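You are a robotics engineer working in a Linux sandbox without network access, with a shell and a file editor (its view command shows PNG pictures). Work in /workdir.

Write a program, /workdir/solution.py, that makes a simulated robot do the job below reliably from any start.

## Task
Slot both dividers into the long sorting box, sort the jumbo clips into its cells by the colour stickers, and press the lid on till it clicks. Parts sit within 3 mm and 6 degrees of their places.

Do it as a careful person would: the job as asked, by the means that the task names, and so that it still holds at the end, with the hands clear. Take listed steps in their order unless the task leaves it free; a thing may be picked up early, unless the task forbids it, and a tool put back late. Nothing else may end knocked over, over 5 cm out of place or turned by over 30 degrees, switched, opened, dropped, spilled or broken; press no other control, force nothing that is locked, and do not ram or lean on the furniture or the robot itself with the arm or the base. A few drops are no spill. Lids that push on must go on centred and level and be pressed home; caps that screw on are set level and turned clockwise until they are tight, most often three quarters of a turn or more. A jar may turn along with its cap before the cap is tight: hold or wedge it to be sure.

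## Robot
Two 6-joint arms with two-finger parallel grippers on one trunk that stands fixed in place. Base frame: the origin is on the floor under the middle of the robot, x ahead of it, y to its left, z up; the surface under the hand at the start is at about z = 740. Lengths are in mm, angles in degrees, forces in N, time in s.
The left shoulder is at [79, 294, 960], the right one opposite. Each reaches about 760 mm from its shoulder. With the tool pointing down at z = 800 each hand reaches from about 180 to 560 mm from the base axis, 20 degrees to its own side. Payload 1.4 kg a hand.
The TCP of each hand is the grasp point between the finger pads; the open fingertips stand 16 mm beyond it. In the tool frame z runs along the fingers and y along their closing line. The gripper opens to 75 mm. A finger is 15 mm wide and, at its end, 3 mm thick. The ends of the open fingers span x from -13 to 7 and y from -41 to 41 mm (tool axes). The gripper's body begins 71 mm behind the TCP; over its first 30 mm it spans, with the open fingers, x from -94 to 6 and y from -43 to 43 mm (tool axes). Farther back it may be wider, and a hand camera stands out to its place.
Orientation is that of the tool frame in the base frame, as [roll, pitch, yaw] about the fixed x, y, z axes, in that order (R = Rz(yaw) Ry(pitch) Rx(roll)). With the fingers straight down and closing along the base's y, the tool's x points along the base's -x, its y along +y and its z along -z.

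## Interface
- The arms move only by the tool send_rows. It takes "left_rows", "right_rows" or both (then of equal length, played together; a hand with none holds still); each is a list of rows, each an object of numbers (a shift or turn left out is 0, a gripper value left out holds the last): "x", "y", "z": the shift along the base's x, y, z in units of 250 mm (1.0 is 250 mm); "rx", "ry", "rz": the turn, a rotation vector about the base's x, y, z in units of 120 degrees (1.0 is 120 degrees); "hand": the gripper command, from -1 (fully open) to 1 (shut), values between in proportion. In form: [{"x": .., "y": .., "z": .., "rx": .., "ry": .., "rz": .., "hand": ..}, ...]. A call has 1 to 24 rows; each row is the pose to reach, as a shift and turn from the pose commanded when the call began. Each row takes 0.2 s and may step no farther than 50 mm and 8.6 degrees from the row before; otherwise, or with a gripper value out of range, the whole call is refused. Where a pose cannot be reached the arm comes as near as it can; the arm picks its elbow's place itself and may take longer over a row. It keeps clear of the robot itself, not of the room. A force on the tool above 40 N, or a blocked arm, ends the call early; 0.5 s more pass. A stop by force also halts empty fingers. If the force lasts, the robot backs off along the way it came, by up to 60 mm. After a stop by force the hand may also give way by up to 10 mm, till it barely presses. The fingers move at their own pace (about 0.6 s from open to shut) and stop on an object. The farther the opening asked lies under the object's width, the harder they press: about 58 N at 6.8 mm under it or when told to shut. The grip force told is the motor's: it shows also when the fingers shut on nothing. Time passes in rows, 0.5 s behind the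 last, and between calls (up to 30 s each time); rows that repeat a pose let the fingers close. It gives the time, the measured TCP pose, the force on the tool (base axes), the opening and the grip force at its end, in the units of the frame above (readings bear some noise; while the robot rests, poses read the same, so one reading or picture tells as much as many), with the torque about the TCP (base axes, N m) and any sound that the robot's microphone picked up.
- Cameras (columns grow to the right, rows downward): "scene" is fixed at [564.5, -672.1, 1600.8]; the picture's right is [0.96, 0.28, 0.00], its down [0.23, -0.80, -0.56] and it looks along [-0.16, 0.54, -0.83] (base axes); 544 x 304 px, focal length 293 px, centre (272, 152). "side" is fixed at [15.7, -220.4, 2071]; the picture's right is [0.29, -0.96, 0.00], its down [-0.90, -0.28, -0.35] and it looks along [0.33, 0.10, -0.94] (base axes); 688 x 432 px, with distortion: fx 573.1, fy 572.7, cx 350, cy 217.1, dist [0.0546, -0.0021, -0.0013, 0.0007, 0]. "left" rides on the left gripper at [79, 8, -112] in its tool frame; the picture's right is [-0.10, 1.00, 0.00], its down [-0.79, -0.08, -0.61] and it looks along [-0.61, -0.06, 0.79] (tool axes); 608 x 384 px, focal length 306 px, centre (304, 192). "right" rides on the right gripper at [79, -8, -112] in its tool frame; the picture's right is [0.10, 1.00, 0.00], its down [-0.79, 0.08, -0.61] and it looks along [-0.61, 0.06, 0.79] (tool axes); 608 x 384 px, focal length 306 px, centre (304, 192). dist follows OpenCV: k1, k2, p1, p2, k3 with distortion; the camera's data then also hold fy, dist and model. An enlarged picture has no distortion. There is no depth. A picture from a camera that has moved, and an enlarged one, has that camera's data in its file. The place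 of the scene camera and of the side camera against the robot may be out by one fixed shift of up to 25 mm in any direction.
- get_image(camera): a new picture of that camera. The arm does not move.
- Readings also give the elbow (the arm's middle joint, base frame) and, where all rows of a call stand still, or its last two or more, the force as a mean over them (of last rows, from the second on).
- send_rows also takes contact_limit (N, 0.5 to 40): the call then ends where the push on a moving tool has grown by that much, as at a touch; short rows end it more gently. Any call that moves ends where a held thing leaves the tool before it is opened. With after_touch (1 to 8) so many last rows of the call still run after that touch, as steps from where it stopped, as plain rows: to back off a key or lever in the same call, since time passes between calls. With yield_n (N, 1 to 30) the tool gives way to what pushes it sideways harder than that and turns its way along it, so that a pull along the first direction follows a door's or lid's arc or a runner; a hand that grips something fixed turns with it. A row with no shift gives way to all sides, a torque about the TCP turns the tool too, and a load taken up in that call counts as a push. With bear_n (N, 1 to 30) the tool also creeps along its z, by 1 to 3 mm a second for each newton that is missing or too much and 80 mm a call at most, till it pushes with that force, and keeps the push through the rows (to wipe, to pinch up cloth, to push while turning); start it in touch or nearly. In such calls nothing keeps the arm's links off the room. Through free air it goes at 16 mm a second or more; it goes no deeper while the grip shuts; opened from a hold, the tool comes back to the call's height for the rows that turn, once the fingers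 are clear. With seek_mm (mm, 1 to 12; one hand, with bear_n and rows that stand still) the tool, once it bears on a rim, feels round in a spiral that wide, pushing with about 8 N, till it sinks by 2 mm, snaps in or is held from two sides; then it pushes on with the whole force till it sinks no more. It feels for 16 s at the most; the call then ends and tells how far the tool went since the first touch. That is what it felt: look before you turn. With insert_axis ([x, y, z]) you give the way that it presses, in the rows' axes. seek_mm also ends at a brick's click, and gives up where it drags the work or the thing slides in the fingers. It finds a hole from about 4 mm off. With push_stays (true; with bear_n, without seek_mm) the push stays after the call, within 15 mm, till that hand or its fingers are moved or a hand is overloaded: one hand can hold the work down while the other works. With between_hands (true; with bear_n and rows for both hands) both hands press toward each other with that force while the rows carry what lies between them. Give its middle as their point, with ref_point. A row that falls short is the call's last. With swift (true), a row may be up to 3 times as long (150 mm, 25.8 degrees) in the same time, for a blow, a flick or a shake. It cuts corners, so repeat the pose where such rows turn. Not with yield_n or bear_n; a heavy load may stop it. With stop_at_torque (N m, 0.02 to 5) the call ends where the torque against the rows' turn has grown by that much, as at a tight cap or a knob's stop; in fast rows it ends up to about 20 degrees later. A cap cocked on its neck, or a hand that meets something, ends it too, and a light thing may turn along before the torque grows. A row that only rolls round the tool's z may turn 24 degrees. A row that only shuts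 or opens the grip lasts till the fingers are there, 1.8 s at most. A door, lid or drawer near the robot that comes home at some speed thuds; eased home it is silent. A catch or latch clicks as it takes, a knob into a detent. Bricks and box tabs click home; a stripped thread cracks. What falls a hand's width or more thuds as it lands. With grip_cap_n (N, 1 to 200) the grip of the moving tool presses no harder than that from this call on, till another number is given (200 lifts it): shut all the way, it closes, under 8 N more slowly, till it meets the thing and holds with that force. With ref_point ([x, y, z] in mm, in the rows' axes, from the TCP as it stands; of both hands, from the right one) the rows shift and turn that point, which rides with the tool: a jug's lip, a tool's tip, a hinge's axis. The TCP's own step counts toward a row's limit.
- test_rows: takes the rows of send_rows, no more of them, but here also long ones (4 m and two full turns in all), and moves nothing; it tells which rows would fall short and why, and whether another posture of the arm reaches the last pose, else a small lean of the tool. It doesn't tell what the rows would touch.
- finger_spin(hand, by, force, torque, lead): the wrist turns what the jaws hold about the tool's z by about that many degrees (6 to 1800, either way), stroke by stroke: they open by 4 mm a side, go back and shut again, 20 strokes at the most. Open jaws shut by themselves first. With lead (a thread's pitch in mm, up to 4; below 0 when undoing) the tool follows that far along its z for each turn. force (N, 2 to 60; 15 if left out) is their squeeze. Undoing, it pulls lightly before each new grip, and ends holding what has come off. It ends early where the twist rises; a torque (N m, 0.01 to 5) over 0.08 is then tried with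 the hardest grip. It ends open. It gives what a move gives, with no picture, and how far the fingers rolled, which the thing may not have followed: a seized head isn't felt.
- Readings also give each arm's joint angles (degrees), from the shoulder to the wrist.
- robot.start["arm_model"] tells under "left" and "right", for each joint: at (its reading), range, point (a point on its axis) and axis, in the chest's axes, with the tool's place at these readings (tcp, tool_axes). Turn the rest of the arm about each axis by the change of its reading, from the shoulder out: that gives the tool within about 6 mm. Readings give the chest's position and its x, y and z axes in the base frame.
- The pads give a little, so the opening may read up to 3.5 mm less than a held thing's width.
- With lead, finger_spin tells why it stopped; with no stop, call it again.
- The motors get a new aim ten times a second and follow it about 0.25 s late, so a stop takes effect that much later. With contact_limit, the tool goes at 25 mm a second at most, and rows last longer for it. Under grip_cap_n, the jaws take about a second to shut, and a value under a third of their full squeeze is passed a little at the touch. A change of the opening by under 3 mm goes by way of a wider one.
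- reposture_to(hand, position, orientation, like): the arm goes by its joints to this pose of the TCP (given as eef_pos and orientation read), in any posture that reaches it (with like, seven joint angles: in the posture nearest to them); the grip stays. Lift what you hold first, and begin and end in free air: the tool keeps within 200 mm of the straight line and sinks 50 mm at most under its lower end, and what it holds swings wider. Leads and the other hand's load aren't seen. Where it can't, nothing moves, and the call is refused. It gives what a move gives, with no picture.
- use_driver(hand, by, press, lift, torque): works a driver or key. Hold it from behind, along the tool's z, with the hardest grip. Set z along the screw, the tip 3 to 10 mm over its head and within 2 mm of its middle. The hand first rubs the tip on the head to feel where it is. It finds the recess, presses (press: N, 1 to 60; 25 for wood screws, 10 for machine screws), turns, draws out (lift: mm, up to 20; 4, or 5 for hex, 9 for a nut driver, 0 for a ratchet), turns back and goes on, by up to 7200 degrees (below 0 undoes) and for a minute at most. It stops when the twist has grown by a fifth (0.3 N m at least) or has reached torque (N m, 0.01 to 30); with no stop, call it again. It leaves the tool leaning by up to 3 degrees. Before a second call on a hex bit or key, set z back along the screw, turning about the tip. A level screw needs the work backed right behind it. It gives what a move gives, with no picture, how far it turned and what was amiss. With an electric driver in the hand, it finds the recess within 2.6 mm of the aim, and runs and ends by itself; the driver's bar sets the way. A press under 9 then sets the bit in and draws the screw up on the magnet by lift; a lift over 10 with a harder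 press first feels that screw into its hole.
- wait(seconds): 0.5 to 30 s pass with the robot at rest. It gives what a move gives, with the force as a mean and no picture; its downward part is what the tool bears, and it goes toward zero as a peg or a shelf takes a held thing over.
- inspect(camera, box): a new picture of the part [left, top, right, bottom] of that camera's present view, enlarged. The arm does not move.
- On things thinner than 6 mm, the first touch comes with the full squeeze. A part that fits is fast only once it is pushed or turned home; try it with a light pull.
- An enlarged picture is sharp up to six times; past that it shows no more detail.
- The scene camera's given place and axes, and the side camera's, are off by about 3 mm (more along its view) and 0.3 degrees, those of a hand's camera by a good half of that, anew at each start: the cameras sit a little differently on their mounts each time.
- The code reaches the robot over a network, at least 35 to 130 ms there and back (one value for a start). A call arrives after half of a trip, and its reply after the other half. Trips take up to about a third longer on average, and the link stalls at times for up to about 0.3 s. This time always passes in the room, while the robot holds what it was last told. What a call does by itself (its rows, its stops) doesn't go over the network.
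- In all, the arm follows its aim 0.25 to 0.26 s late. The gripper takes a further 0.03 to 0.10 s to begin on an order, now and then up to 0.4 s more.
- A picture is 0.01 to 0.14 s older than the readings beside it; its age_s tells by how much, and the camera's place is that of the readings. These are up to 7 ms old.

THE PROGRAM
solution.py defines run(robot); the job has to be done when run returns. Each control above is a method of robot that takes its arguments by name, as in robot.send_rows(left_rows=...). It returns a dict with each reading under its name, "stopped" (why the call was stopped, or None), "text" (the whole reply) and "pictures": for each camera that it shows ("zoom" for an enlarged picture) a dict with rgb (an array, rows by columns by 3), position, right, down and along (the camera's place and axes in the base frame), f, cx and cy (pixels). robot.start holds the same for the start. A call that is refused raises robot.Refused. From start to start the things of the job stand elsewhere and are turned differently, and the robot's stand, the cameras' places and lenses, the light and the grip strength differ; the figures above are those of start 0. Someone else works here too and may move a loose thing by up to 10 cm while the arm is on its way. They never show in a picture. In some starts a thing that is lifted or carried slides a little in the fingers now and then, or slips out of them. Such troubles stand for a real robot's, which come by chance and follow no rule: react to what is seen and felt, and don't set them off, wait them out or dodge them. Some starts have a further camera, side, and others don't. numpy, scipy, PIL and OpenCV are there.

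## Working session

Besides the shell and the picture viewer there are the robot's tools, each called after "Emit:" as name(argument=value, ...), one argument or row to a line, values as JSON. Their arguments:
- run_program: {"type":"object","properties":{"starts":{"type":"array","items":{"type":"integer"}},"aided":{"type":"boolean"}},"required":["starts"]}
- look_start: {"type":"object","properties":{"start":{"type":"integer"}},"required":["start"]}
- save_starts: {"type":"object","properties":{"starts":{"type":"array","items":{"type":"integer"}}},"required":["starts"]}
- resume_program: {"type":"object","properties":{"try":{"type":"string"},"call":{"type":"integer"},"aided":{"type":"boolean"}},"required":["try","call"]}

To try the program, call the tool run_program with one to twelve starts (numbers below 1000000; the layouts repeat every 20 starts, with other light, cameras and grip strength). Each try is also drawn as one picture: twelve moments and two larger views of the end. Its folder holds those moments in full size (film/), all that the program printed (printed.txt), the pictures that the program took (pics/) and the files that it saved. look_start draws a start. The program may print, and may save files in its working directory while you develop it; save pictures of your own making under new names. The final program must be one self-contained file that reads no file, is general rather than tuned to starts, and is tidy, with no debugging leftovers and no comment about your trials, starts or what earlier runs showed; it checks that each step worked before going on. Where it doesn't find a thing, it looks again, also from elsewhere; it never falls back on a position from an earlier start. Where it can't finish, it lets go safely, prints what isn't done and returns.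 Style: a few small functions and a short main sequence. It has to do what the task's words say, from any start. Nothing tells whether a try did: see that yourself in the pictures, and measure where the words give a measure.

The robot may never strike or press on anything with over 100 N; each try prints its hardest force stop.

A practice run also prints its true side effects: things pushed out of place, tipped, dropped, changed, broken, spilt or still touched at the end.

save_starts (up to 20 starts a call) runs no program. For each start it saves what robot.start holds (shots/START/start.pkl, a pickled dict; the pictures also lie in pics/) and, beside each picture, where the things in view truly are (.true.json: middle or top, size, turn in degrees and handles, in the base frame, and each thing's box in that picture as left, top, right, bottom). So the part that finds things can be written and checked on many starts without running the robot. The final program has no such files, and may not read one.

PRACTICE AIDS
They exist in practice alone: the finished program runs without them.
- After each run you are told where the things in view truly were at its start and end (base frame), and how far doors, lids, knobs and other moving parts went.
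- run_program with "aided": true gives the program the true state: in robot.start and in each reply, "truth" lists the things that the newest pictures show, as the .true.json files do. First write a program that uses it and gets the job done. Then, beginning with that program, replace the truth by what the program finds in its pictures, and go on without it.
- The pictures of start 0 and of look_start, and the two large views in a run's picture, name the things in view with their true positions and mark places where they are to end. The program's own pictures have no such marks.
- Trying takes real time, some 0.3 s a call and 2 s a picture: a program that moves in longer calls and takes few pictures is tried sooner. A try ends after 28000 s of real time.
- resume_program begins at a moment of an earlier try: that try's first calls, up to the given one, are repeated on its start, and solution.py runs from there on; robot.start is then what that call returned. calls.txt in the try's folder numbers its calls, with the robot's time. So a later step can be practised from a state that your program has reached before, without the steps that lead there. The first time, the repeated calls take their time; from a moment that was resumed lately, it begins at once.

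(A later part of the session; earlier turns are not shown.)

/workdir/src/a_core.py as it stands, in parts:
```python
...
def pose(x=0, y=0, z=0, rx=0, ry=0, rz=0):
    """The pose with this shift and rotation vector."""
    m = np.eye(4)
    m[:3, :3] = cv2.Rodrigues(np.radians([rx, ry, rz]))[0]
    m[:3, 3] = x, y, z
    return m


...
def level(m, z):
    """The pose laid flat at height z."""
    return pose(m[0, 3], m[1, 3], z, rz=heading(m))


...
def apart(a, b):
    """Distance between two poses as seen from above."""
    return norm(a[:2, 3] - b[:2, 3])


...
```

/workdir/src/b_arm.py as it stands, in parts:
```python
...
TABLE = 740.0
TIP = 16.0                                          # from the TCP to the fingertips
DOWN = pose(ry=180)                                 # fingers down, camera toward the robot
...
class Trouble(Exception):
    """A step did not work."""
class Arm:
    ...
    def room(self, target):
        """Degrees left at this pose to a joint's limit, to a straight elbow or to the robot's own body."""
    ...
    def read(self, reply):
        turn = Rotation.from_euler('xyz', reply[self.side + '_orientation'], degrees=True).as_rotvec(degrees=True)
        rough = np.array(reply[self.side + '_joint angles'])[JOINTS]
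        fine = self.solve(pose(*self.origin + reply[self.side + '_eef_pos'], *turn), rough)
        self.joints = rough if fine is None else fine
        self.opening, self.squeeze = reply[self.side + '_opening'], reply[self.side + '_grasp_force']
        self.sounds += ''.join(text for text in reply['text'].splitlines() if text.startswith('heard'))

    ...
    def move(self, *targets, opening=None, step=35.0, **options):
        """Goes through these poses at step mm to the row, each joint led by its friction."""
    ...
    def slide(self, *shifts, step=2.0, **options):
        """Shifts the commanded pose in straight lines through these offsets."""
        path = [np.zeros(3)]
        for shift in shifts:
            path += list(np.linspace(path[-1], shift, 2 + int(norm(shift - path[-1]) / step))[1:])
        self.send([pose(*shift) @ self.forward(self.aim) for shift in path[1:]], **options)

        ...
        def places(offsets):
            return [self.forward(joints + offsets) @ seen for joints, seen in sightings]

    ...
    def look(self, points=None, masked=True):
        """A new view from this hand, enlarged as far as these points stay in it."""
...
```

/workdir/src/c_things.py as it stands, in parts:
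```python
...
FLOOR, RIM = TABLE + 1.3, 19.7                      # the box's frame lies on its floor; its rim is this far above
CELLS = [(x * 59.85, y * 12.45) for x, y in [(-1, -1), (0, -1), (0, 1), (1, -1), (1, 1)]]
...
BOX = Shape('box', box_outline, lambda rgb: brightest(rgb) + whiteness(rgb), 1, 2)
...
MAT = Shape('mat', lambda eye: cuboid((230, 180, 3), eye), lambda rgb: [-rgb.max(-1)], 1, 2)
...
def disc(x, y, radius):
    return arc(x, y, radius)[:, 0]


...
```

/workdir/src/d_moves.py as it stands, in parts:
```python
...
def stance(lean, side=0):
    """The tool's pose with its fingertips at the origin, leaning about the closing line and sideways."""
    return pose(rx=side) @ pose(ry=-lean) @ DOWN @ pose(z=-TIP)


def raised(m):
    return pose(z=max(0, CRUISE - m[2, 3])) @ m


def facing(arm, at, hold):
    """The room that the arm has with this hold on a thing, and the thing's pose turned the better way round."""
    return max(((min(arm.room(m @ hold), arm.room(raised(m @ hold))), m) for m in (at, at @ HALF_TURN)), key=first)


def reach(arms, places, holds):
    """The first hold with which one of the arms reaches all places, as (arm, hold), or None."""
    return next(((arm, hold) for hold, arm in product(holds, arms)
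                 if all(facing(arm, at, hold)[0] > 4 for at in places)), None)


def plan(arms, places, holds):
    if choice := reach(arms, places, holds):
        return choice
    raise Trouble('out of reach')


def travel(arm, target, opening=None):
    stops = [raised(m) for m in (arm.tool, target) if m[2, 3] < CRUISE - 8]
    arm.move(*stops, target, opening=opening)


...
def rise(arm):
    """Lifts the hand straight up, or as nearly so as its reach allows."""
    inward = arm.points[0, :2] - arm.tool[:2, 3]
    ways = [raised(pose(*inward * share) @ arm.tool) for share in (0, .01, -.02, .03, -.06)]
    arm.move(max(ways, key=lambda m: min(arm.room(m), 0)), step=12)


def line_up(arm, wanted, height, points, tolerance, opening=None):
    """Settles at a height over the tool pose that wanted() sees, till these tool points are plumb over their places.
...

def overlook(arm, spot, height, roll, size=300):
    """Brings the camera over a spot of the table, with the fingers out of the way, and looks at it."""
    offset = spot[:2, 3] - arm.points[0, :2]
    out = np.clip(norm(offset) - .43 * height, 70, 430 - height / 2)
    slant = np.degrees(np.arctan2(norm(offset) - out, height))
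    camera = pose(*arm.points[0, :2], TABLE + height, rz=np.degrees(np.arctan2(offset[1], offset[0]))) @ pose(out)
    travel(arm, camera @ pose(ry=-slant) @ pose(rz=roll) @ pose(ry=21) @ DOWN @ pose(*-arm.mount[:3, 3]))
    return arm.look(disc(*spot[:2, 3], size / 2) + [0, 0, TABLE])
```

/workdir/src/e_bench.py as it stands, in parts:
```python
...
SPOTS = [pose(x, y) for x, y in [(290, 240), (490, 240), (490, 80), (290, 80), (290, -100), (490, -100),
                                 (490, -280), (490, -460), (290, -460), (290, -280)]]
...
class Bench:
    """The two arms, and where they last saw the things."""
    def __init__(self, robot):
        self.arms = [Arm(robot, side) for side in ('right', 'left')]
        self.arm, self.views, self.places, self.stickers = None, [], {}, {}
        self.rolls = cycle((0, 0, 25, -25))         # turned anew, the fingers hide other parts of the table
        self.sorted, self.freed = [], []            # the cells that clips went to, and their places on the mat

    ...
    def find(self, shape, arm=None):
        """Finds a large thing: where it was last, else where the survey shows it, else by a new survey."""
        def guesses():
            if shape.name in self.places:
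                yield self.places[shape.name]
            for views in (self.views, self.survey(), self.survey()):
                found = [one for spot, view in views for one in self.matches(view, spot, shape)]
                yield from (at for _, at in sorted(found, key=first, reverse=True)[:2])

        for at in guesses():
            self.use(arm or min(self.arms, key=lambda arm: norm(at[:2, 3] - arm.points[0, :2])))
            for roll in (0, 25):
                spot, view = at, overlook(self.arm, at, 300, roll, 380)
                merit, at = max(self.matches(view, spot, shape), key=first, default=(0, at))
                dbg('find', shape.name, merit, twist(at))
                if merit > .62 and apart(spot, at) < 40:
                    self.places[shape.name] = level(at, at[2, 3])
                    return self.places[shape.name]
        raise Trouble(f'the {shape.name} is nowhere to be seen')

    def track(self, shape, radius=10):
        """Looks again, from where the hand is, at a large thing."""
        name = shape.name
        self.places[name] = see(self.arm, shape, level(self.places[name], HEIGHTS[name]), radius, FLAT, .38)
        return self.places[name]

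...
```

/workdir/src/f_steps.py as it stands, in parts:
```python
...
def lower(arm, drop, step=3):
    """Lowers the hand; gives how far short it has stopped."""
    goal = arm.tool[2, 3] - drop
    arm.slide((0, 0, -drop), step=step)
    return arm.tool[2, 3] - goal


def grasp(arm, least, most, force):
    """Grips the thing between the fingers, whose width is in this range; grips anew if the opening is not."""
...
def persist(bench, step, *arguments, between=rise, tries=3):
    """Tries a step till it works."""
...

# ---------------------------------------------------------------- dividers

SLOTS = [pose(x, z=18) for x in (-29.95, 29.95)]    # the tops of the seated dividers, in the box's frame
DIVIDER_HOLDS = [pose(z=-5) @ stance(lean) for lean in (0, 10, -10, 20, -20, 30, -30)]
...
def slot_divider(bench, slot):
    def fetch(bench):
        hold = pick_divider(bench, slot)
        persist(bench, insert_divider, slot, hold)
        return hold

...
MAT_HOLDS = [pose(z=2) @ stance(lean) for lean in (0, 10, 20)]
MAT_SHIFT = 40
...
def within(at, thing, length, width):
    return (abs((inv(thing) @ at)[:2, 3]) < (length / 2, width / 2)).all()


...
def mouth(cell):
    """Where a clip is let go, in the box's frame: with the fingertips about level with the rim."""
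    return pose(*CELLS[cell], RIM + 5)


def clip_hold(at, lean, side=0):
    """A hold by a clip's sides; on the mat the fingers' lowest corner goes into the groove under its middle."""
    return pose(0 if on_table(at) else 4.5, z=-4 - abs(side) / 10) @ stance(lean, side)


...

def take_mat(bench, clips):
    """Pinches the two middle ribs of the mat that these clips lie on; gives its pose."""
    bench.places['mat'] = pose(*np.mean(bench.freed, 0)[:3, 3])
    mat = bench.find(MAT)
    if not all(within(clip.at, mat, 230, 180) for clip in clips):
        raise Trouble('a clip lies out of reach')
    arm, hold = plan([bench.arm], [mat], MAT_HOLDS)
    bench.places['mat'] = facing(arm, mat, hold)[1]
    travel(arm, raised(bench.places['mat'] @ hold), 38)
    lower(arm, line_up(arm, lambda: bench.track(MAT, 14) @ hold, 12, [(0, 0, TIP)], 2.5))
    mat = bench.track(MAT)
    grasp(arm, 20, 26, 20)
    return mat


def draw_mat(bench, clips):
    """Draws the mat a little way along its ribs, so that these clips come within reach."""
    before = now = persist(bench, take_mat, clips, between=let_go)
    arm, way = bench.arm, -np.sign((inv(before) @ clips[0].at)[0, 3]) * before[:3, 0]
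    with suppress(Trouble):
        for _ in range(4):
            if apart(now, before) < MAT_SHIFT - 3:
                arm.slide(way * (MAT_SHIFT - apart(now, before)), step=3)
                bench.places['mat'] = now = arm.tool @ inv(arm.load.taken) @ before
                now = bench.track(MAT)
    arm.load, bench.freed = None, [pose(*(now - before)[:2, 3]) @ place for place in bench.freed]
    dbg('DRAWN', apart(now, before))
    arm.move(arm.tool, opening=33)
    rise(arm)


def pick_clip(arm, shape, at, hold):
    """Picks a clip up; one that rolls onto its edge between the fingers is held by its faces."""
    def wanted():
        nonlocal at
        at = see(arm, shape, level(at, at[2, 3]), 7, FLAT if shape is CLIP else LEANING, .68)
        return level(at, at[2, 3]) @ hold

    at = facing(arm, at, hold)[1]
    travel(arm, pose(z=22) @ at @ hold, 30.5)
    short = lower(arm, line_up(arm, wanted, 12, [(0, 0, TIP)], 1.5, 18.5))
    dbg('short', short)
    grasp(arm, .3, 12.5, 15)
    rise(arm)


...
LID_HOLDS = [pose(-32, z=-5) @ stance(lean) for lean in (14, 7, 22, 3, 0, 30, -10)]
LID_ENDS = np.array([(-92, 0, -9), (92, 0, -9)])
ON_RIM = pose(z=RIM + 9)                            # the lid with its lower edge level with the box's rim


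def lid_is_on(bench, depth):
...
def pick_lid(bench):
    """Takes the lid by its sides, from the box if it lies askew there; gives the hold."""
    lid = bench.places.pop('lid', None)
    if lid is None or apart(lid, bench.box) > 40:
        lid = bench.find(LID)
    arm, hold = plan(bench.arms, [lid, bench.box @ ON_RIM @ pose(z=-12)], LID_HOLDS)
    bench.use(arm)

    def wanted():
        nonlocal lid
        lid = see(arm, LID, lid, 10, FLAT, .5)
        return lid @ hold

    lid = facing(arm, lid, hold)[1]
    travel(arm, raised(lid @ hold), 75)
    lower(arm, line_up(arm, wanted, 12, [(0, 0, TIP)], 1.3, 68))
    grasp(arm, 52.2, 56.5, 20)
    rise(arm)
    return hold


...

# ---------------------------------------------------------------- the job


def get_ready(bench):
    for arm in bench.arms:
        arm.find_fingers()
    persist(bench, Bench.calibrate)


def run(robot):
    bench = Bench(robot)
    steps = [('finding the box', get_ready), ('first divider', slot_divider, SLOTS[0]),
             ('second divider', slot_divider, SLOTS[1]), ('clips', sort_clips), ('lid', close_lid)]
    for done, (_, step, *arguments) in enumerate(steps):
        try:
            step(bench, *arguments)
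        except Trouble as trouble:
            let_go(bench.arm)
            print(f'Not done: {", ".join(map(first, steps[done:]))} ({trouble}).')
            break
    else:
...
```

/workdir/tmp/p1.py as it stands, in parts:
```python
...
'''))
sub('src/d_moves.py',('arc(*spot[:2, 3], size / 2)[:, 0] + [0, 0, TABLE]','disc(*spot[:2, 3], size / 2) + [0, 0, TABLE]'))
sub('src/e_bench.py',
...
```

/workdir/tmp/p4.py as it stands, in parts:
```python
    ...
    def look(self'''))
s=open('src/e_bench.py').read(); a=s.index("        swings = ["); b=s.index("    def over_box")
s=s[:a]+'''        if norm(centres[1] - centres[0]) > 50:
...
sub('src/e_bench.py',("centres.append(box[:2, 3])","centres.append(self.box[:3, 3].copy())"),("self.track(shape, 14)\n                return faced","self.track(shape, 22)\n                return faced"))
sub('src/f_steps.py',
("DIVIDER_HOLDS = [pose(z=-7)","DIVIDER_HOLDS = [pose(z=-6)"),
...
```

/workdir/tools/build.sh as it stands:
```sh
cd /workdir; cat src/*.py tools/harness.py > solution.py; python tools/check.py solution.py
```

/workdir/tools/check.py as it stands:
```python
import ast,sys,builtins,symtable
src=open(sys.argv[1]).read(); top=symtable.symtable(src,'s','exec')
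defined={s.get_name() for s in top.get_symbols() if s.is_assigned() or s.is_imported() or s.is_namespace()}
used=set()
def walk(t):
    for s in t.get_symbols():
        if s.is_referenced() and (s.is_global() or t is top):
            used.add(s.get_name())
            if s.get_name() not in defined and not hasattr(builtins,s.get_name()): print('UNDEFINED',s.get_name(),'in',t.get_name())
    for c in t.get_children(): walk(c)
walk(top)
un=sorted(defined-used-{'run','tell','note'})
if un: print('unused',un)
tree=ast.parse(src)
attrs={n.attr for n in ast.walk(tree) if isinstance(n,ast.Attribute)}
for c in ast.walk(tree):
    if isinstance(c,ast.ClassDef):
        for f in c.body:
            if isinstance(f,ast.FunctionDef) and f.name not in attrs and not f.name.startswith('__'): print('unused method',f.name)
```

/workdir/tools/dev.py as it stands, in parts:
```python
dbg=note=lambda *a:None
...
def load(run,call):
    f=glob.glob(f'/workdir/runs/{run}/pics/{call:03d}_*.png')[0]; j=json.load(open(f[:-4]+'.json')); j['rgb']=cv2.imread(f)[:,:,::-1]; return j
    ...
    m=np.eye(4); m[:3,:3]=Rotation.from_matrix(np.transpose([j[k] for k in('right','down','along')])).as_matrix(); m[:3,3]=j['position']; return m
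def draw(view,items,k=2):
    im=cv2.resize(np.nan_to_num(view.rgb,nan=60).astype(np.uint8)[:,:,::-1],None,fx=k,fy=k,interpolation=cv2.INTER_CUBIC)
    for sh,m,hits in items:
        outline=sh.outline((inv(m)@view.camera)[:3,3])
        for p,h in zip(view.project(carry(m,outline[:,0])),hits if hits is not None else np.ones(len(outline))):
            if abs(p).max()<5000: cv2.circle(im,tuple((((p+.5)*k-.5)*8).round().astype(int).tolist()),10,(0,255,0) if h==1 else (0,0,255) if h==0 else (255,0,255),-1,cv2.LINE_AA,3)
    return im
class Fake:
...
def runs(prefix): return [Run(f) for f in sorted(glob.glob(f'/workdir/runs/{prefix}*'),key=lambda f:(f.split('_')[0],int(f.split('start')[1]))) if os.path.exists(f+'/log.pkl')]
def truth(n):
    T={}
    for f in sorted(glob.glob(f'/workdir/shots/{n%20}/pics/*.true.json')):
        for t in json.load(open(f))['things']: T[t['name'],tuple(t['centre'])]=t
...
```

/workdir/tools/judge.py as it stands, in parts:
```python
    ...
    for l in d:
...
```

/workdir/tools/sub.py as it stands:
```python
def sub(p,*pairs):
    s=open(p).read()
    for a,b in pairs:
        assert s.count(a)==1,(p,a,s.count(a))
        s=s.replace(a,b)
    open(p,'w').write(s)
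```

```bash
cd /workdir && cp -r src tmp/src_043 && cat > tmp/e.py <<'E'
import sys; sys.path.insert(0,'tools')
from sub import sub
s=open('src/d_moves.py').read()
i=s.index('def overlook(')
s=s[:i]+'''def viewpoint(arm, spot, height, roll):
    """The tool's pose that has the camera over a spot of the table, with the fingers out of the way."""
    offset = spot[:2, 3] - arm.points[0, :2]
    out = np.clip(norm(offset) - .43 * height, 70, 430 - height / 2)
    slant = np.degrees(np.arctan2(norm(offset) - out, height))
    camera = pose(*arm.points[0, :2], TABLE + height, rz=np.degrees(np.arctan2(offset[1], offset[0]))) @ pose(out)
    return camera @ pose(ry=-slant) @ pose(rz=roll) @ pose(ry=21) @ DOWN @ pose(*-arm.mount[:3, 3])


def overlook(arm, spot, height, roll, size=300):
    """Looks at a spot of the table from this height, or from higher up if the arm needs that."""
    viewpoints = [viewpoint(arm, spot, height + more, roll) for more in (0, 25, 50, 80)]
    travel(arm, max(viewpoints, key=lambda m: min(arm.room(m), 3)))
    return arm.look(disc(*spot[:2, 3], size / 2) + [0, 0, TABLE])
'''
open('src/d_moves.py','w').write(s)

s=open('src/f_steps.py').read()
i=s.index('def take_mat('); j=s.index('def pick_clip(')
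s=s[:i]+'''def draw_mat(bench, clips):
    """Draws the mat a little way by its two middle ribs, so that these clips come within reach."""
    bench.places['mat'] = pose(*np.mean(bench.freed, 0)[:3, 3])
    mat = bench.find(MAT)
    if not all(within(clip.at, mat, 230, 180) for clip in clips):
        raise Trouble('a clip lies out of reach')
    shift = draw(bench, MAT, MAT_HOLDS, 23, -np.copysign(MAT_SHIFT, (inv(mat) @ clips[0].at)[0, 3]) * mat[:3, 0])
    bench.freed = [shift @ place for place in bench.freed]


'''+s[j:]
open('src/f_steps.py','w').write(s)
sub('src/f_steps.py',
('''# ---------------------------------------------------------------- dividers
''','''def pinch(bench, shape, holds, width):
    """Pinches a large thing by a part of this width; gives its pose."""
    at = bench.find(shape)
    arm, hold = plan([bench.arm], [at], holds)
    hold = inv(at) @ facing(arm, at, hold)[1] @ hold
    travel(arm, raised(at @ hold), width + 15)
    lower(arm, line_up(arm, lambda: bench.track(shape, 14) @ hold, 12, [(0, 0, TIP)], 2.5))
    at = bench.track(shape)
    grasp(arm, max(.3, width - 3), width + 3, 20)
    return at


def draw(bench, shape, holds, width, shift):
    """Draws a large thing over the table by about this shift; gives the shift that it has made, as a pose."""
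    before = now = persist(bench, pinch, shape, holds, width, between=let_go)
    arm = bench.arm
    with suppress(Trouble):
        for _ in range(4):
            if apart(now, before) < norm(shift) - 3:
                arm.slide(shift * (1 - apart(now, before) / norm(shift)), step=3)
                bench.places[shape.name] = now = arm.tool @ inv(arm.load.taken) @ before
                now = bench.track(shape)
    arm.load = None
    dbg('DRAWN', apart(now, before), norm(shift))
    arm.move(arm.tool, opening=width + 10)
    rise(arm)
    return pose(*(now - before)[:2, 3])


# ---------------------------------------------------------------- dividers
'''),
('''    def fetch(bench):
        hold = pick_divider''','''    def fetch(bench):
        draw_box(bench)
        hold = pick_divider'''),
('''ON_RIM = pose(z=RIM + 9)                            # the lid with its lower edge level with the box's rim
''','''ON_RIM = pose(z=RIM + 9)                            # the lid with its lower edge level with the box's rim
PRESSED = pose(z=RIM - 3)                           # the lowest that the hand aims the lid
'''),
("bench.box @ ON_RIM @ pose(z=-12)]","bench.box @ PRESSED]"),
('''# ---------------------------------------------------------------- the job

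''','''# ---------------------------------------------------------------- the job

SPINE_HOLDS = [pose(x, z=12) @ stance(lean) for x in (0, 60, -60) for lean in (14, 7, 22, 0, 30)]


def workable(bench, box):
    """Tells if one arm could fill and close the box at this pose."""
    seats = [(box @ mouth(cell), [clip_hold(box @ ON_RIM, lean) for lean in (20, 14, 28)]) for cell in range(len(CELLS))]
    seats += [(box @ slot, DIVIDER_HOLDS) for slot in SLOTS] + [(box @ PRESSED, LID_HOLDS)]
    return any(all(reach([arm], [seat], holds) for seat, holds in seats) for arm in bench.arms)


def draw_box(bench):
    """If someone has put the box out of reach, draws it back by its spine, no farther than need be."""
    back = (bench.first_places['box'] - bench.box)[:3, 3] * (1, 1, 0)
    if norm(back) > 40 and not workable(bench, bench.box):
        shifts = (back * (share + .1) for share in np.arange(.1, .9, .1) if workable(bench, pose(*back * share) @ bench.box))
        draw(bench, BOX, SPINE_HOLDS, 1.5, next(shifts, back))

'''))
sub('src/e_bench.py',
("self.arm, self.views, self.places, self.stickers = None, [], {}, {}","self.arm, self.views, self.places, self.first_places, self.stickers = None, [], {}, {}, {}"),
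("""                    self.places[shape.name] = level(at, at[2, 3])
""","""                    self.first_places.setdefault(shape.name, at)
                    self.places[shape.name] = level(at, at[2, 3])
"""))
E
python tmp/e.py; sed -i 's/^def draw(view,items/def drawn(view,items/' tools/dev.py; sh tools/build.sh
cat > tmp/q.py <<'E'
exec(open('/workdir/tools/dev.py').read())
b=Bench(Fake(3))
for r in (0,25,-25): print([round(float(b.arms[0].room(viewpoint(b.arms[0],s,350,r)))) for s in SPOTS])
for s in np.arange(0,1.1,.1): print(round(s,1),workable(b,pose(234+50*s,-131+61*s,FLOOR,rz=33)))
for a in b.arms: print([[round(float(a.room(viewpoint(a,pose(*p),h+m,r)))) for m in (0,25,50,80)] for p in ((234,-131),(193,-147)) for h,r in ((220,-40),(200,40))])
for n in range(20):
    b=Bench(Fake(n)); t=[t for t in truth(n) if t['name']=='long sorting box'][0]
    print(n,workable(b,pose(*t['centre'][:2],FLOOR,rz=t['yaw'])),end='; ')
E
python tmp/q.py
```

```text
unused ['_sys']
[17, 18, 17, 13, 14, 16, 12, 15, 14, 12]
[18, 19, 18, 16, 15, 17, 15, 17, 15, 12]
[17, 18, 17, 15, 15, 16, 14, 16, 15, 12]
0.0 False
0.1 False
0.2 False
0.3 False
0.4 False
0.5 False
0.6 False
0.7 False
0.8 False
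0.9 False
1.0 False
[[29, 28, 28, 27], [-14, -6, 6, 19], [22, 26, 30, 23], [-22, -9, 3, 18]]
[[-6, 6, 18, 19], [19, 19, 19, 19], [-6, 6, 18, 19], [15, 19, 19, 19]]
0 True; 1 True; 2 True; 3 False; 4 True; 5 True; 6 True; 7 True; 8 False; 9 True; 10 True; 11 True; 12 True; 13 True; 14 True; 15 True; 16 True; 17 True; 18 True; 19 False; 
```

```bash
cd /workdir && cat > tmp/e.py <<'E'
import sys; sys.path.insert(0,'tools')
from sub import sub
sub('src/f_steps.py',
('''    seats = [(box @ mouth(cell), [clip_hold(box @ ON_RIM, lean) for lean in (20, 14, 28)]) for cell in range(len(CELLS))]
    seats += [(box @ slot, DIVIDER_HOLDS) for slot in SLOTS] + [(box @ PRESSED, LID_HOLDS)]
    return any(all(reach([arm], [seat], holds) for seat, holds in seats) for arm in bench.arms)
''','''    seats = [(mouth(cell), [clip_hold(box @ ON_RIM, lean) for lean in (20, 14, 28, 7)]) for cell in range(len(CELLS))]
    seats += [(slot, DIVIDER_HOLDS) for slot in SLOTS] + [(PRESSED, LID_HOLDS)]
    return any(all(reach([arm], [box @ seat], holds) for seat, holds in seats) for arm in bench.arms)
'''),
('''        shifts = (back * (share + .1) for share in np.arange(.1, .9, .1) if workable(bench, pose(*back * share) @ bench.box))
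        draw(bench, BOX, SPINE_HOLDS, 1.5, next(shifts, back))
''','''        shares = (share + .1 for share in np.arange(.1, .9, .1) if workable(bench, pose(*back * share) @ bench.box))
        draw(bench, BOX, SPINE_HOLDS, 1.5, back * next(shares, 1))
'''))
E
python tmp/e.py; sh tools/build.sh; python tmp/q.py | tail -14
```

```text
unused ['_sys']
0.0 False
0.1 False
0.2 False
0.3 False
0.4 False
0.5 False
0.6 True
0.7 True
0.8 True
0.9 True
1.0 True
[[29, 28, 28, 27], [-14, -6, 6, 19], [22, 26, 30, 23], [-22, -9, 3, 18]]
[[-6, 6, 18, 19], [19, 19, 19, 19], [-6, 6, 18, 19], [15, 19, 19, 19]]
0 True; 1 True; 2 True; 3 True; 4 True; 5 True; 6 True; 7 True; 8 True; 9 True; 10 True; 11 True; 12 True; 13 True; 14 True; 15 True; 16 True; 17 True; 18 True; 19 True; 
```

Emit:
run_program(
  starts=[283,220,286,262],
  aided=true,
)

```text
start 283: the program ran to its end; ended at 734 s after 544 calls; force stops 0; side effects: none; picture: runs/044_start283/film.png
truly, at the start (base frame, mm): long sorting box middle [284.0, -70.0, 750.0], turned 33.0 degrees; box divider middle [254.0, -196.0, 755.0], turned -89.0 degrees; box divider middle [255.0, -246.0, 755.0], turned -89.0 degrees; jumbo clip middle [202.0, 201.0, 751.0], turned -94.0 degrees; jumbo clip middle [204.0, 117.0, 751.0], turned 76.0 degrees; jumbo clip middle [248.0, 199.0, 751.0], turned -86.0 degrees; jumbo clip middle [249.0, 115.0, 751.0], turned 107.0 degrees; jumbo clip middle [291.0, 197.0, 751.0], turned -78.0 degrees; jumbo clip middle [291.0, 114.0, 751.0], turned 77.0 degrees; jumbo clip middle [336.0, 196.0, 751.0], turned 92.0 degrees; jumbo clip middle [339.0, 115.0, 751.0], turned -99.0 degrees; jumbo clip middle [384.0, 197.0, 751.0], turned -99.0 degrees; jumbo clip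 middle [382.0, 112.0, 751.0], turned -99.0 degrees; long box lid middle [373.0, -367.0, 744.0], turned -108.0 degrees; ribbed sorting mat middle [293.0, 156.0, 745.0], turned -90.0 degrees; slotted block middle [254.0, -220.0, 747.0], turned -89.0 degrees
truly, at the end (base frame, mm): long sorting box middle [284.0, -69.0, 750.0], turned 34.0 degrees; box divider middle [309.0, -52.0, 751.0], turned 33.0 degrees; box divider middle [259.0, -85.0, 751.0], turned 33.0 degrees; jumbo clip middle [339.0, -42.0, 744.0], turned -146.0 degrees; jumbo clip middle [238.0, -114.0, 744.0], turned 33.0 degrees; jumbo clip middle [279.0, -60.0, 744.0], turned 43.0 degrees; jumbo clip middle [291.0, -79.0, 743.0], turned 34.0 degrees; jumbo clip middle [325.0, -26.0, 744.0], turned 36.0 degrees; jumbo clip middle [340.0, -46.0, 743.0], turned 31.0 degrees; jumbo clip middle [291.0, -77.0, 744.0], turned 36.0 degrees; jumbo clip middle [276.0, -59.0, 743.0], turned 23.0 degrees; jumbo clip middle [239.0, -114.0, 743.0], turned 36.0 degrees; jumbo clip middle [330.0, -28.0, 743.0], turned -151.0 degrees; long box lid middle [284.0, -69.0, 758.0], turned -146.0 degrees; slotted block middle [254.0, -220.0, 747.0], turned -89.0 degrees; ribbed sorting mat middle [338.0, 153.0, 745.0], turned -90.0 degrees
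The dividers are in, the clips are sorted and the lid has clicked on.

start 220: the program ran to its end; ended at 833 s after 576 calls; force stops 0; side effects: none; picture: runs/044_start220/film.png
truly, at the start (base frame, mm): long sorting box middle [424.0, -113.0, 750.0], turned 176.0 degrees; box divider middle [467.0, -250.0, 755.0], turned -67.0 degrees; box divider middle [487.0, -296.0, 755.0], turned -67.0 degrees; jumbo clip middle [422.0, 181.0, 751.0], turned -111.0 degrees; jumbo clip middle [400.0, 100.0, 751.0], turned 59.0 degrees; jumbo clip middle [467.0, 166.0, 751.0], turned -103.0 degrees; jumbo clip middle [443.0, 85.0, 751.0], turned 90.0 degrees; jumbo clip middle [506.0, 151.0, 751.0], turned -95.0 degrees; jumbo clip middle [483.0, 72.0, 751.0], turned 60.0 degrees; jumbo clip middle [549.0, 137.0, 751.0], turned 75.0 degrees; jumbo clip middle [529.0, 59.0, 751.0], turned -116.0 degrees; jumbo clip middle [595.0, 124.0, 751.0], turned -116.0 degrees; jumbo clip middle [569.0, 43.0, 751.0], turned -116.0 degrees; long box lid middle [480.0, -456.0, 744.0], turned -126.0 degrees; ribbed sorting mat middle [496.0, 112.0, 745.0], turned -107.0 degrees; slotted block middle [477.0, -273.0, 747.0], turned -67.0 degrees
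truly, at the end (base frame, mm): long sorting box middle [424.0, -124.0, 750.0], turned 174.0 degrees; box divider middle [395.0, -121.0, 751.0], turned -6.0 degrees; box divider middle [454.0, -127.0, 751.0], turned -6.0 degrees; jumbo clip middle [365.0, -100.0, 744.0], turned 174.0 degrees; jumbo clip middle [485.0, -116.0, 743.0], turned -2.0 degrees; jumbo clip middle [424.0, -140.0, 744.0], turned 3.0 degrees; jumbo clip middle [424.0, -110.0, 743.0], turned -6.0 degrees; jumbo clip middle [364.0, -137.0, 744.0], turned -6.0 degrees; jumbo clip middle [364.0, -103.0, 743.0], turned 0.0 degrees; jumbo clip middle [426.0, -113.0, 744.0], turned -5.0 degrees; jumbo clip middle [420.0, -138.0, 743.0], turned 176.0 degrees; jumbo clip middle [480.0, -118.0, 744.0], turned -20.0 degrees; jumbo clip middle [363.0, -134.0, 743.0], turned 179.0 degrees; long box lid middle [424.0, -124.0, 758.0], turned 174.0 degrees; slotted block middle [475.0, -270.0, 747.0], turned -67.0 degrees
The dividers are in, the clips are sorted and the lid has clicked on.

start 286: the program ran to its end; ended at 799 s after 610 calls; force stops 0; side effects: none; picture: runs/044_start286/film.png
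truly, at the start (base frame, mm): long sorting box middle [516.0, -179.0, 750.0], turned -137.0 degrees; box divider middle [437.0, -327.0, 755.0], turned -113.0 degrees; box divider middle [418.0, -373.0, 755.0], turned -113.0 degrees; jumbo clip middle [416.0, 101.0, 751.0], turned -99.0 degrees; jumbo clip middle [411.0, 17.0, 751.0], turned 71.0 degrees; jumbo clip middle [463.0, 95.0, 751.0], turned -90.0 degrees; jumbo clip middle [456.0, 11.0, 751.0], turned 102.0 degrees; jumbo clip middle [505.0, 89.0, 751.0], turned -83.0 degrees; jumbo clip middle [498.0, 7.0, 751.0], turned 72.0 degrees; jumbo clip middle [550.0, 85.0, 751.0], turned 87.0 degrees; jumbo clip middle [546.0, 4.0, 751.0], turned -104.0 degrees; jumbo clip middle [597.0, 82.0, 751.0], turned -103.0 degrees; jumbo clip middle [589.0, -3.0, 751.0], turned -104.0 degrees; long box lid middle [577.0, -385.0, 744.0], turned -83.0 degrees; ribbed sorting mat middle [503.0, 49.0, 745.0], turned -95.0 degrees; slotted block middle [428.0, -350.0, 747.0], turned -113.0 degrees
truly, at the end (base frame, mm): long sorting box middle [514.0, -174.0, 750.0], turned -136.0 degrees; box divider middle [493.0, -195.0, 751.0], turned -136.0 degrees; box divider middle [536.0, -153.0, 751.0], turned -136.0 degrees; jumbo clip middle [465.0, -206.0, 744.0], turned -123.0 degrees; jumbo clip middle [551.0, -123.0, 743.0], turned 44.0 degrees; jumbo clip middle [523.0, -185.0, 743.0], turned -148.0 degrees; jumbo clip middle [507.0, -165.0, 743.0], turned 44.0 degrees; jumbo clip middle [480.0, -225.0, 743.0], turned -137.0 degrees; jumbo clip middle [462.0, -208.0, 743.0], turned 42.0 degrees; jumbo clip middle [498.0, -160.0, 747.0], turned 44.0 degrees; jumbo clip middle [522.0, -183.0, 744.0], turned -138.0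 degrees; jumbo clip middle [548.0, -123.0, 744.0], turned 35.0 degrees; jumbo clip middle [478.0, -225.0, 744.0], turned -135.0 degrees; long box lid middle [514.0, -174.0, 758.0], turned 44.0 degrees; slotted block middle [427.0, -351.0, 747.0], turned -113.0 degrees
The dividers are in, the clips are sorted and the lid has clicked on.

start 262: the program ran to its end; ended at 701 s after 537 calls; force stops 0; side effects: none; picture: runs/044_start262/film.png
truly, at the start (base frame, mm): long sorting box middle [273.0, -147.0, 750.0], turned 52.0 degrees; box divider middle [315.0, -279.0, 755.0], turned -85.0 degrees; box divider middle [319.0, -329.0, 755.0], turned -85.0 degrees; jumbo clip middle [251.0, 118.0, 751.0], turned -88.0 degrees; jumbo clip middle [249.0, 34.0, 751.0], turned 105.0 degrees; jumbo clip middle [293.0, 114.0, 751.0], turned -80.0 degrees; jumbo clip middle [291.0, 31.0, 751.0], turned 75.0 degrees; jumbo clip middle [339.0, 111.0, 751.0], turned 89.0 degrees; jumbo clip middle [339.0, 31.0, 751.0], turned -101.0 degrees; jumbo clip middle [386.0, 110.0, 751.0], turned -101.0 degrees; jumbo clip middle [381.0, 26.0, 751.0], turned -101.0 degrees; long box lid middle [273.0, -483.0, 744.0], turned 86.0 degrees; ribbed sorting mat middle [294.0, 73.0, 745.0], turned -92.0 degrees; slotted block middle [317.0, -304.0, 747.0], turned -85.0 degrees; sorting chart middle [573.0, -120.0, 873.0], turned -89.0 degrees
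truly, at the end (base frame, mm): long sorting box middle [276.0, -148.0, 750.0], turned 52.0 degrees; box divider middle [295.0, -124.0, 751.0], turned -128.0 degrees; box divider middle [257.0, -171.0, 751.0], turned 52.0 degrees; jumbo clip middle [324.0, -108.0, 744.0], turned -128.0 degrees; jumbo clip middle [245.0, -201.0, 744.0], turned 53.0 degrees; jumbo clip middle [267.0, -141.0, 749.0], turned -133.0 degrees; jumbo clip middle [288.0, -153.0, 743.0], turned 60.0 degrees; jumbo clip middle [303.0, -93.0, 744.0], turned -132.0 degrees; jumbo clip middle [323.0, -110.0, 743.0], turned 53.0 degrees; jumbo clip middle [285.0, -155.0, 744.0], turned 52.0 degrees; jumbo clip middle [266.0, -140.0, 743.0], turned -127.0 degrees; jumbo clip middle [250.0, -205.0, 743.0], turned -127.0 degrees; jumbo clip middle [302.0, -95.0, 743.0], turned -125.0 degrees; long box lid middle [276.0, -148.0, 758.0], turned -128.0 degrees; slotted block middle [317.0, -304.0, 747.0], turned -85.0 degrees; inner lead USB-A plug middle [570.0, -682.0, 754.0], turned 90.0 degrees
The dividers are in, the clips are sorted and the lid has clicked on.
```

```bash
cd /workdir; python tools/judge.py 044 | cut -c1-200; head -70 runs/044_start283/dbg.txt | cut -c1-160; grep DRAWN runs/044*/dbg.txt; cat > tmp/q.py <<'E'
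exec(open('/workdir/tools/dev.py').read())
for rr in runs('044'):
    last={}
    for c,l in enumerate(rr.log):
        T=l[2].get('truth')
        if not T: continue
        T=T['things'] if isinstance(T,dict) else T
        for t in T:
            if t['name'] in ('long sorting box','ribbed sorting mat','slotted block'):
                p=np.array(t['centre'])
                if t['name'] in last and norm(p-last[t['name']][1])>4: print(rr.name,t['name'],last[t['name']],c,p,t['yaw'],t['tilt'])
                last[t['name']]=(c,p)
E
python tmp/q.py
```

```text
== 044_start220 [572]  flips 3 n 0
== 044_start262 [533]  flips 2 n 3
    [232] drop_clip :  7 (left hand): held thing left tool<miss [ 2.23 -0.78 7.58]
    [233] drop_clip left hand has no hold<miss [ 2.23 -0.78 7.58]
    [234] left hand has no hold<miss [ 2.23 -0.78 7.58]
== 044_start283 [540]  flips 3 n 0
== 044_start286 [606]  flips 1 n 1
    [547] put_on lid is not where it was<see lid 0.23 [ 1
[26] find box 0.93 [281.91 -74.67 741.58   0.3    1.85  34.42]
[30] see box 0.95 [-1.72  0.54 -0.5   0.86  1.78  0.04] 741.08
[30] residual 0.56
[34] see box 0.98 [-2.44  0.45 -3.49 -0.31 -0.4  -0.4 ] 737.83
[34] residual 1.24
[37] see box 0.96 [ 3.46 -0.27  4.3   0.07 -0.72  0.53] 745.03
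[37] residual 3.18
[37] calibrated right True [-0.   -0.07  0.21 -1.28  0.75 -0.07] [291.26 -69.32 742.74   0.09  -0.24  34.63] [ 79.99 157.    75.45 113.52 160.21 225.14 222.46 2
[41] find box 0.91 [283.24 -69.49 743.41  -0.5    0.58  39.07]
[45] see box 0.88 [ 0.33 -0.88  0.13 -0.68  0.87 -0.53] 743.54
[45] residual 0.25
[48] see box 0.92 [-3.91  0.79  0.18 -1.68  0.79 -0.29] 741.47
[48] residual 2.33
[51] see box 0.84 [-0.73  2.11 -0.89  0.26  0.12  0.24] 740.38
[51] residual 2.44
[51] calibrated left True [-0.    0.34 -0.13  0.53  0.22 -7.32] [282.28 -66.15 740.74  -0.01   0.21  31.45] [ 94.79 158.49  82.   124.94 157.13 215.15 237.84 21
[51] turns [-8.98  3.17  0.  ] [286.77 -67.74 741.3    0.     0.    31.45]
[56] find block 0.99 [ 254.66 -222.69  751.31    0.05   -0.07   92.92]
[58] see block 0.92 [ 1.61  3.62 -3.05 -0.06  0.24 -0.3 ] 750.95
[58] standing 0.96
[59] see standing divider 0.99 [ 0.21 -0.09 -3.69 -0.26  2.55  0.34] 760.31
[61] see standing divider 0.98 [-1.35 -0.25 -3.48 -0.31  2.71  0.28] 760.52
[61] miss [-0.66  1.62 10.28 -0.92  1.62  9.81]
[63] see standing divider 0.99 [ 0.23  0.26 -3.51 -0.2   2.66  0.01] 760.49
[63] miss [ 0.29  0.28 12.48  0.09  0.29 12.35]
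[65] took 46.20 16.40
[68] see box 0.79 [-3.71  0.91 -0.57 -0.02  0.06  3.2 ] 740.73
[69] see divider 0.94 [-0.78 -0.03 -0.38 -0.18 -0.88  0.32] 796.38
[70] see box 0.77 [-0.05 -0.07 -0.65  0.02  0.07 -0.02] 740.65
[72] see box 0.80 [ 0.87 -0.18 -0.26 -0.03 -0.09 -0.01] 741.04
[72] miss [ 0.95  0.48 21.98  1.    0.48 22.39]
[74] see box 0.78 [-0.38  0.36 -0.5  -0.08 -0.08 -0.06] 740.80
[74] miss [-1.06  1.06 20.3  -1.04  1.06 20.43]
[76] see box 0.80 [ 0.28 -0.23 -0.3  -0.03 -0.05  0.05] 741.00
[76] miss [ 1.22 -0.5  21.41  1.04 -0.5  21.43]
[78] see box 0.80 [ 0.11 -0.05 -0.22 -0.01 -0.12 -0.01] 741.08
[78] miss [ 1.13 -0.09 21.3   1.2  -0.09 21.3 ]
[80] see box 0.78 [-0.17  0.29 -0.62  0.01 -0.08  0.02] 740.68
[80] miss [-0.47  0.99 22.02 -0.34  0.99 22.32]
[82] see box 0.79 [-0.03 -0.1  -0.24 -0.05 -0.07 -0.05] 741.06
[82] miss [-0.   -0.89 20.57 -0.08 -0.89 20.61]
[84] see box 0.79 [-0.2  -0.25 -0.47 -0.05 -0.08 -0.03] 740.83
[84] miss [ 0.48 -0.14 21.08  0.59 -0.14 21.19]
[86] see box 0.87 [ 0.18  0.2  -0.12 -0.12 -0.11  0.05] 741.18
[87] see divider 0.92 [-0.01  0.07  0.03  0.05 -0.02  0.02] 767.98
[87] FEET [0.25 0.41 8.76 0.17 0.41 8.97]
[91] see box 0.93 [ 0.53 -4.09  0.09 -0.04 -0.16 -0.39] 741.39
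[92] SEATED 0.97 0.14 [-0.14 -0.   -0.   -0.   -0.07  0.04]
[94] find block 0.99 [ 254.79 -223.67  751.4     0.18   -0.12   92.66]
[96] see block 0.88 [ 2.8   1.   -2.19  0.22  0.32 -0.05] 751.81
[96] standing 0.97
[97] see standing divider 0.98 [ 0.19  0.02 -2.71 -0.2  -0.38 -0.15] 761.29
[99] see standing divider 0.98 [-1.23 -0.99 -3.01 -0.19 -0.41  0.23] 760.99
[99] miss [-0.95  0.39 12.14 -0.97  0.39 11.46]
[101] took 46.50 17.20
[104] see box 0.80 [-1.57 -1.11 -0.22 -0.1   0.12  0.06] 741.08
[105] see divider 0.97 [-2.8   0.01 -0.34  0.02 -6.13 -0.21] 796.40
[106] see box 0.80 [-0.13 -0.15 -0.26 -0.18  0.13 -0.03] 741.04
[108] see box 0.94 [-0.36  0.23  0.21 -0.08  0.15  0.01] 741.51
[108] miss [ 1.5   0.82 21.21  1.21  0.82 21.62]
[110] see box 0.87 [ 0.18  0.11  0.18 -0.07  0.14 -0.03] 741.48
[110] miss [-1.58  1.54 22.32 -1.55  1.54 22.4 ]
[112] see box 0.90 [-0.14 -0.1   0.69 -0.18  0.16  0.07] 741.99
[112] miss [-0.5   0.25 20.31 -0.42  0.25 20.23]
[114] see box 0.99 [ 0.93  0.21  0.41 -0.1   0.11  0.16] 741.71
[115] see divider 0.92 [ 0.16  0.13 -0.31  0.16  0.03  0.08] 769.88
[115] FEET [ 0.31  0.48 10.23  0.3   0.48 10.22]
[119] see box 1.00 [ 1.74 -0.02  0.   -0.12 -0.17 -0.1 ] 741.30
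[120] SEATED 0.99 0.06 [ 0.06  0.    0.   -0.   -0.22 -0.01]
[122] find box 0.92 [287.42 -72.96 741.36   0.14   0.48  34.55]
runs/044_start220/dbg.txt:[418] DRAWN 51.32 40.00
runs/044_start262/dbg.txt:[390] DRAWN 43.90 40.00
runs/044_start283/dbg.txt:[398] DRAWN 40.63 40.00
runs/044_start286/dbg.txt:[442] DRAWN 39.69 40.00
044_start220 long sorting box (103, array([ 424., -117.,  750.])) 104 [ 424. -121.  751.] 174.0 0
044_start220 ribbed sorting mat (414, array([497., 112., 745.])) 415 [483. 117. 745.] -107.0 0
044_start220 ribbed sorting mat (416, array([483., 117., 745.])) 417 [457. 126. 745.] -107.0 0
044_start262 ribbed sorting mat (384, array([294.,  73., 745.])) 385 [315.  71. 745.] -94.0 0
044_start262 ribbed sorting mat (386, array([315.,  71., 745.])) 387 [332.  68. 745.] -94.0 0
044_start262 ribbed sorting mat (388, array([333.,  68., 745.])) 389 [342.  68. 745.] -94.0 0
044_start283 ribbed sorting mat (394, array([293., 156., 745.])) 395 [309. 156. 745.] -91.0 0
044_start283 ribbed sorting mat (396, array([309., 156., 745.])) 397 [337. 153. 745.] -90.0 0
044_start286 ribbed sorting mat (438, array([504.,  49., 745.])) 439 [485.  52. 745.] -95.0 0
044_start286 ribbed sorting mat (440, array([485.,  52., 745.])) 441 [467.  53. 745.] -95.0 0
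```

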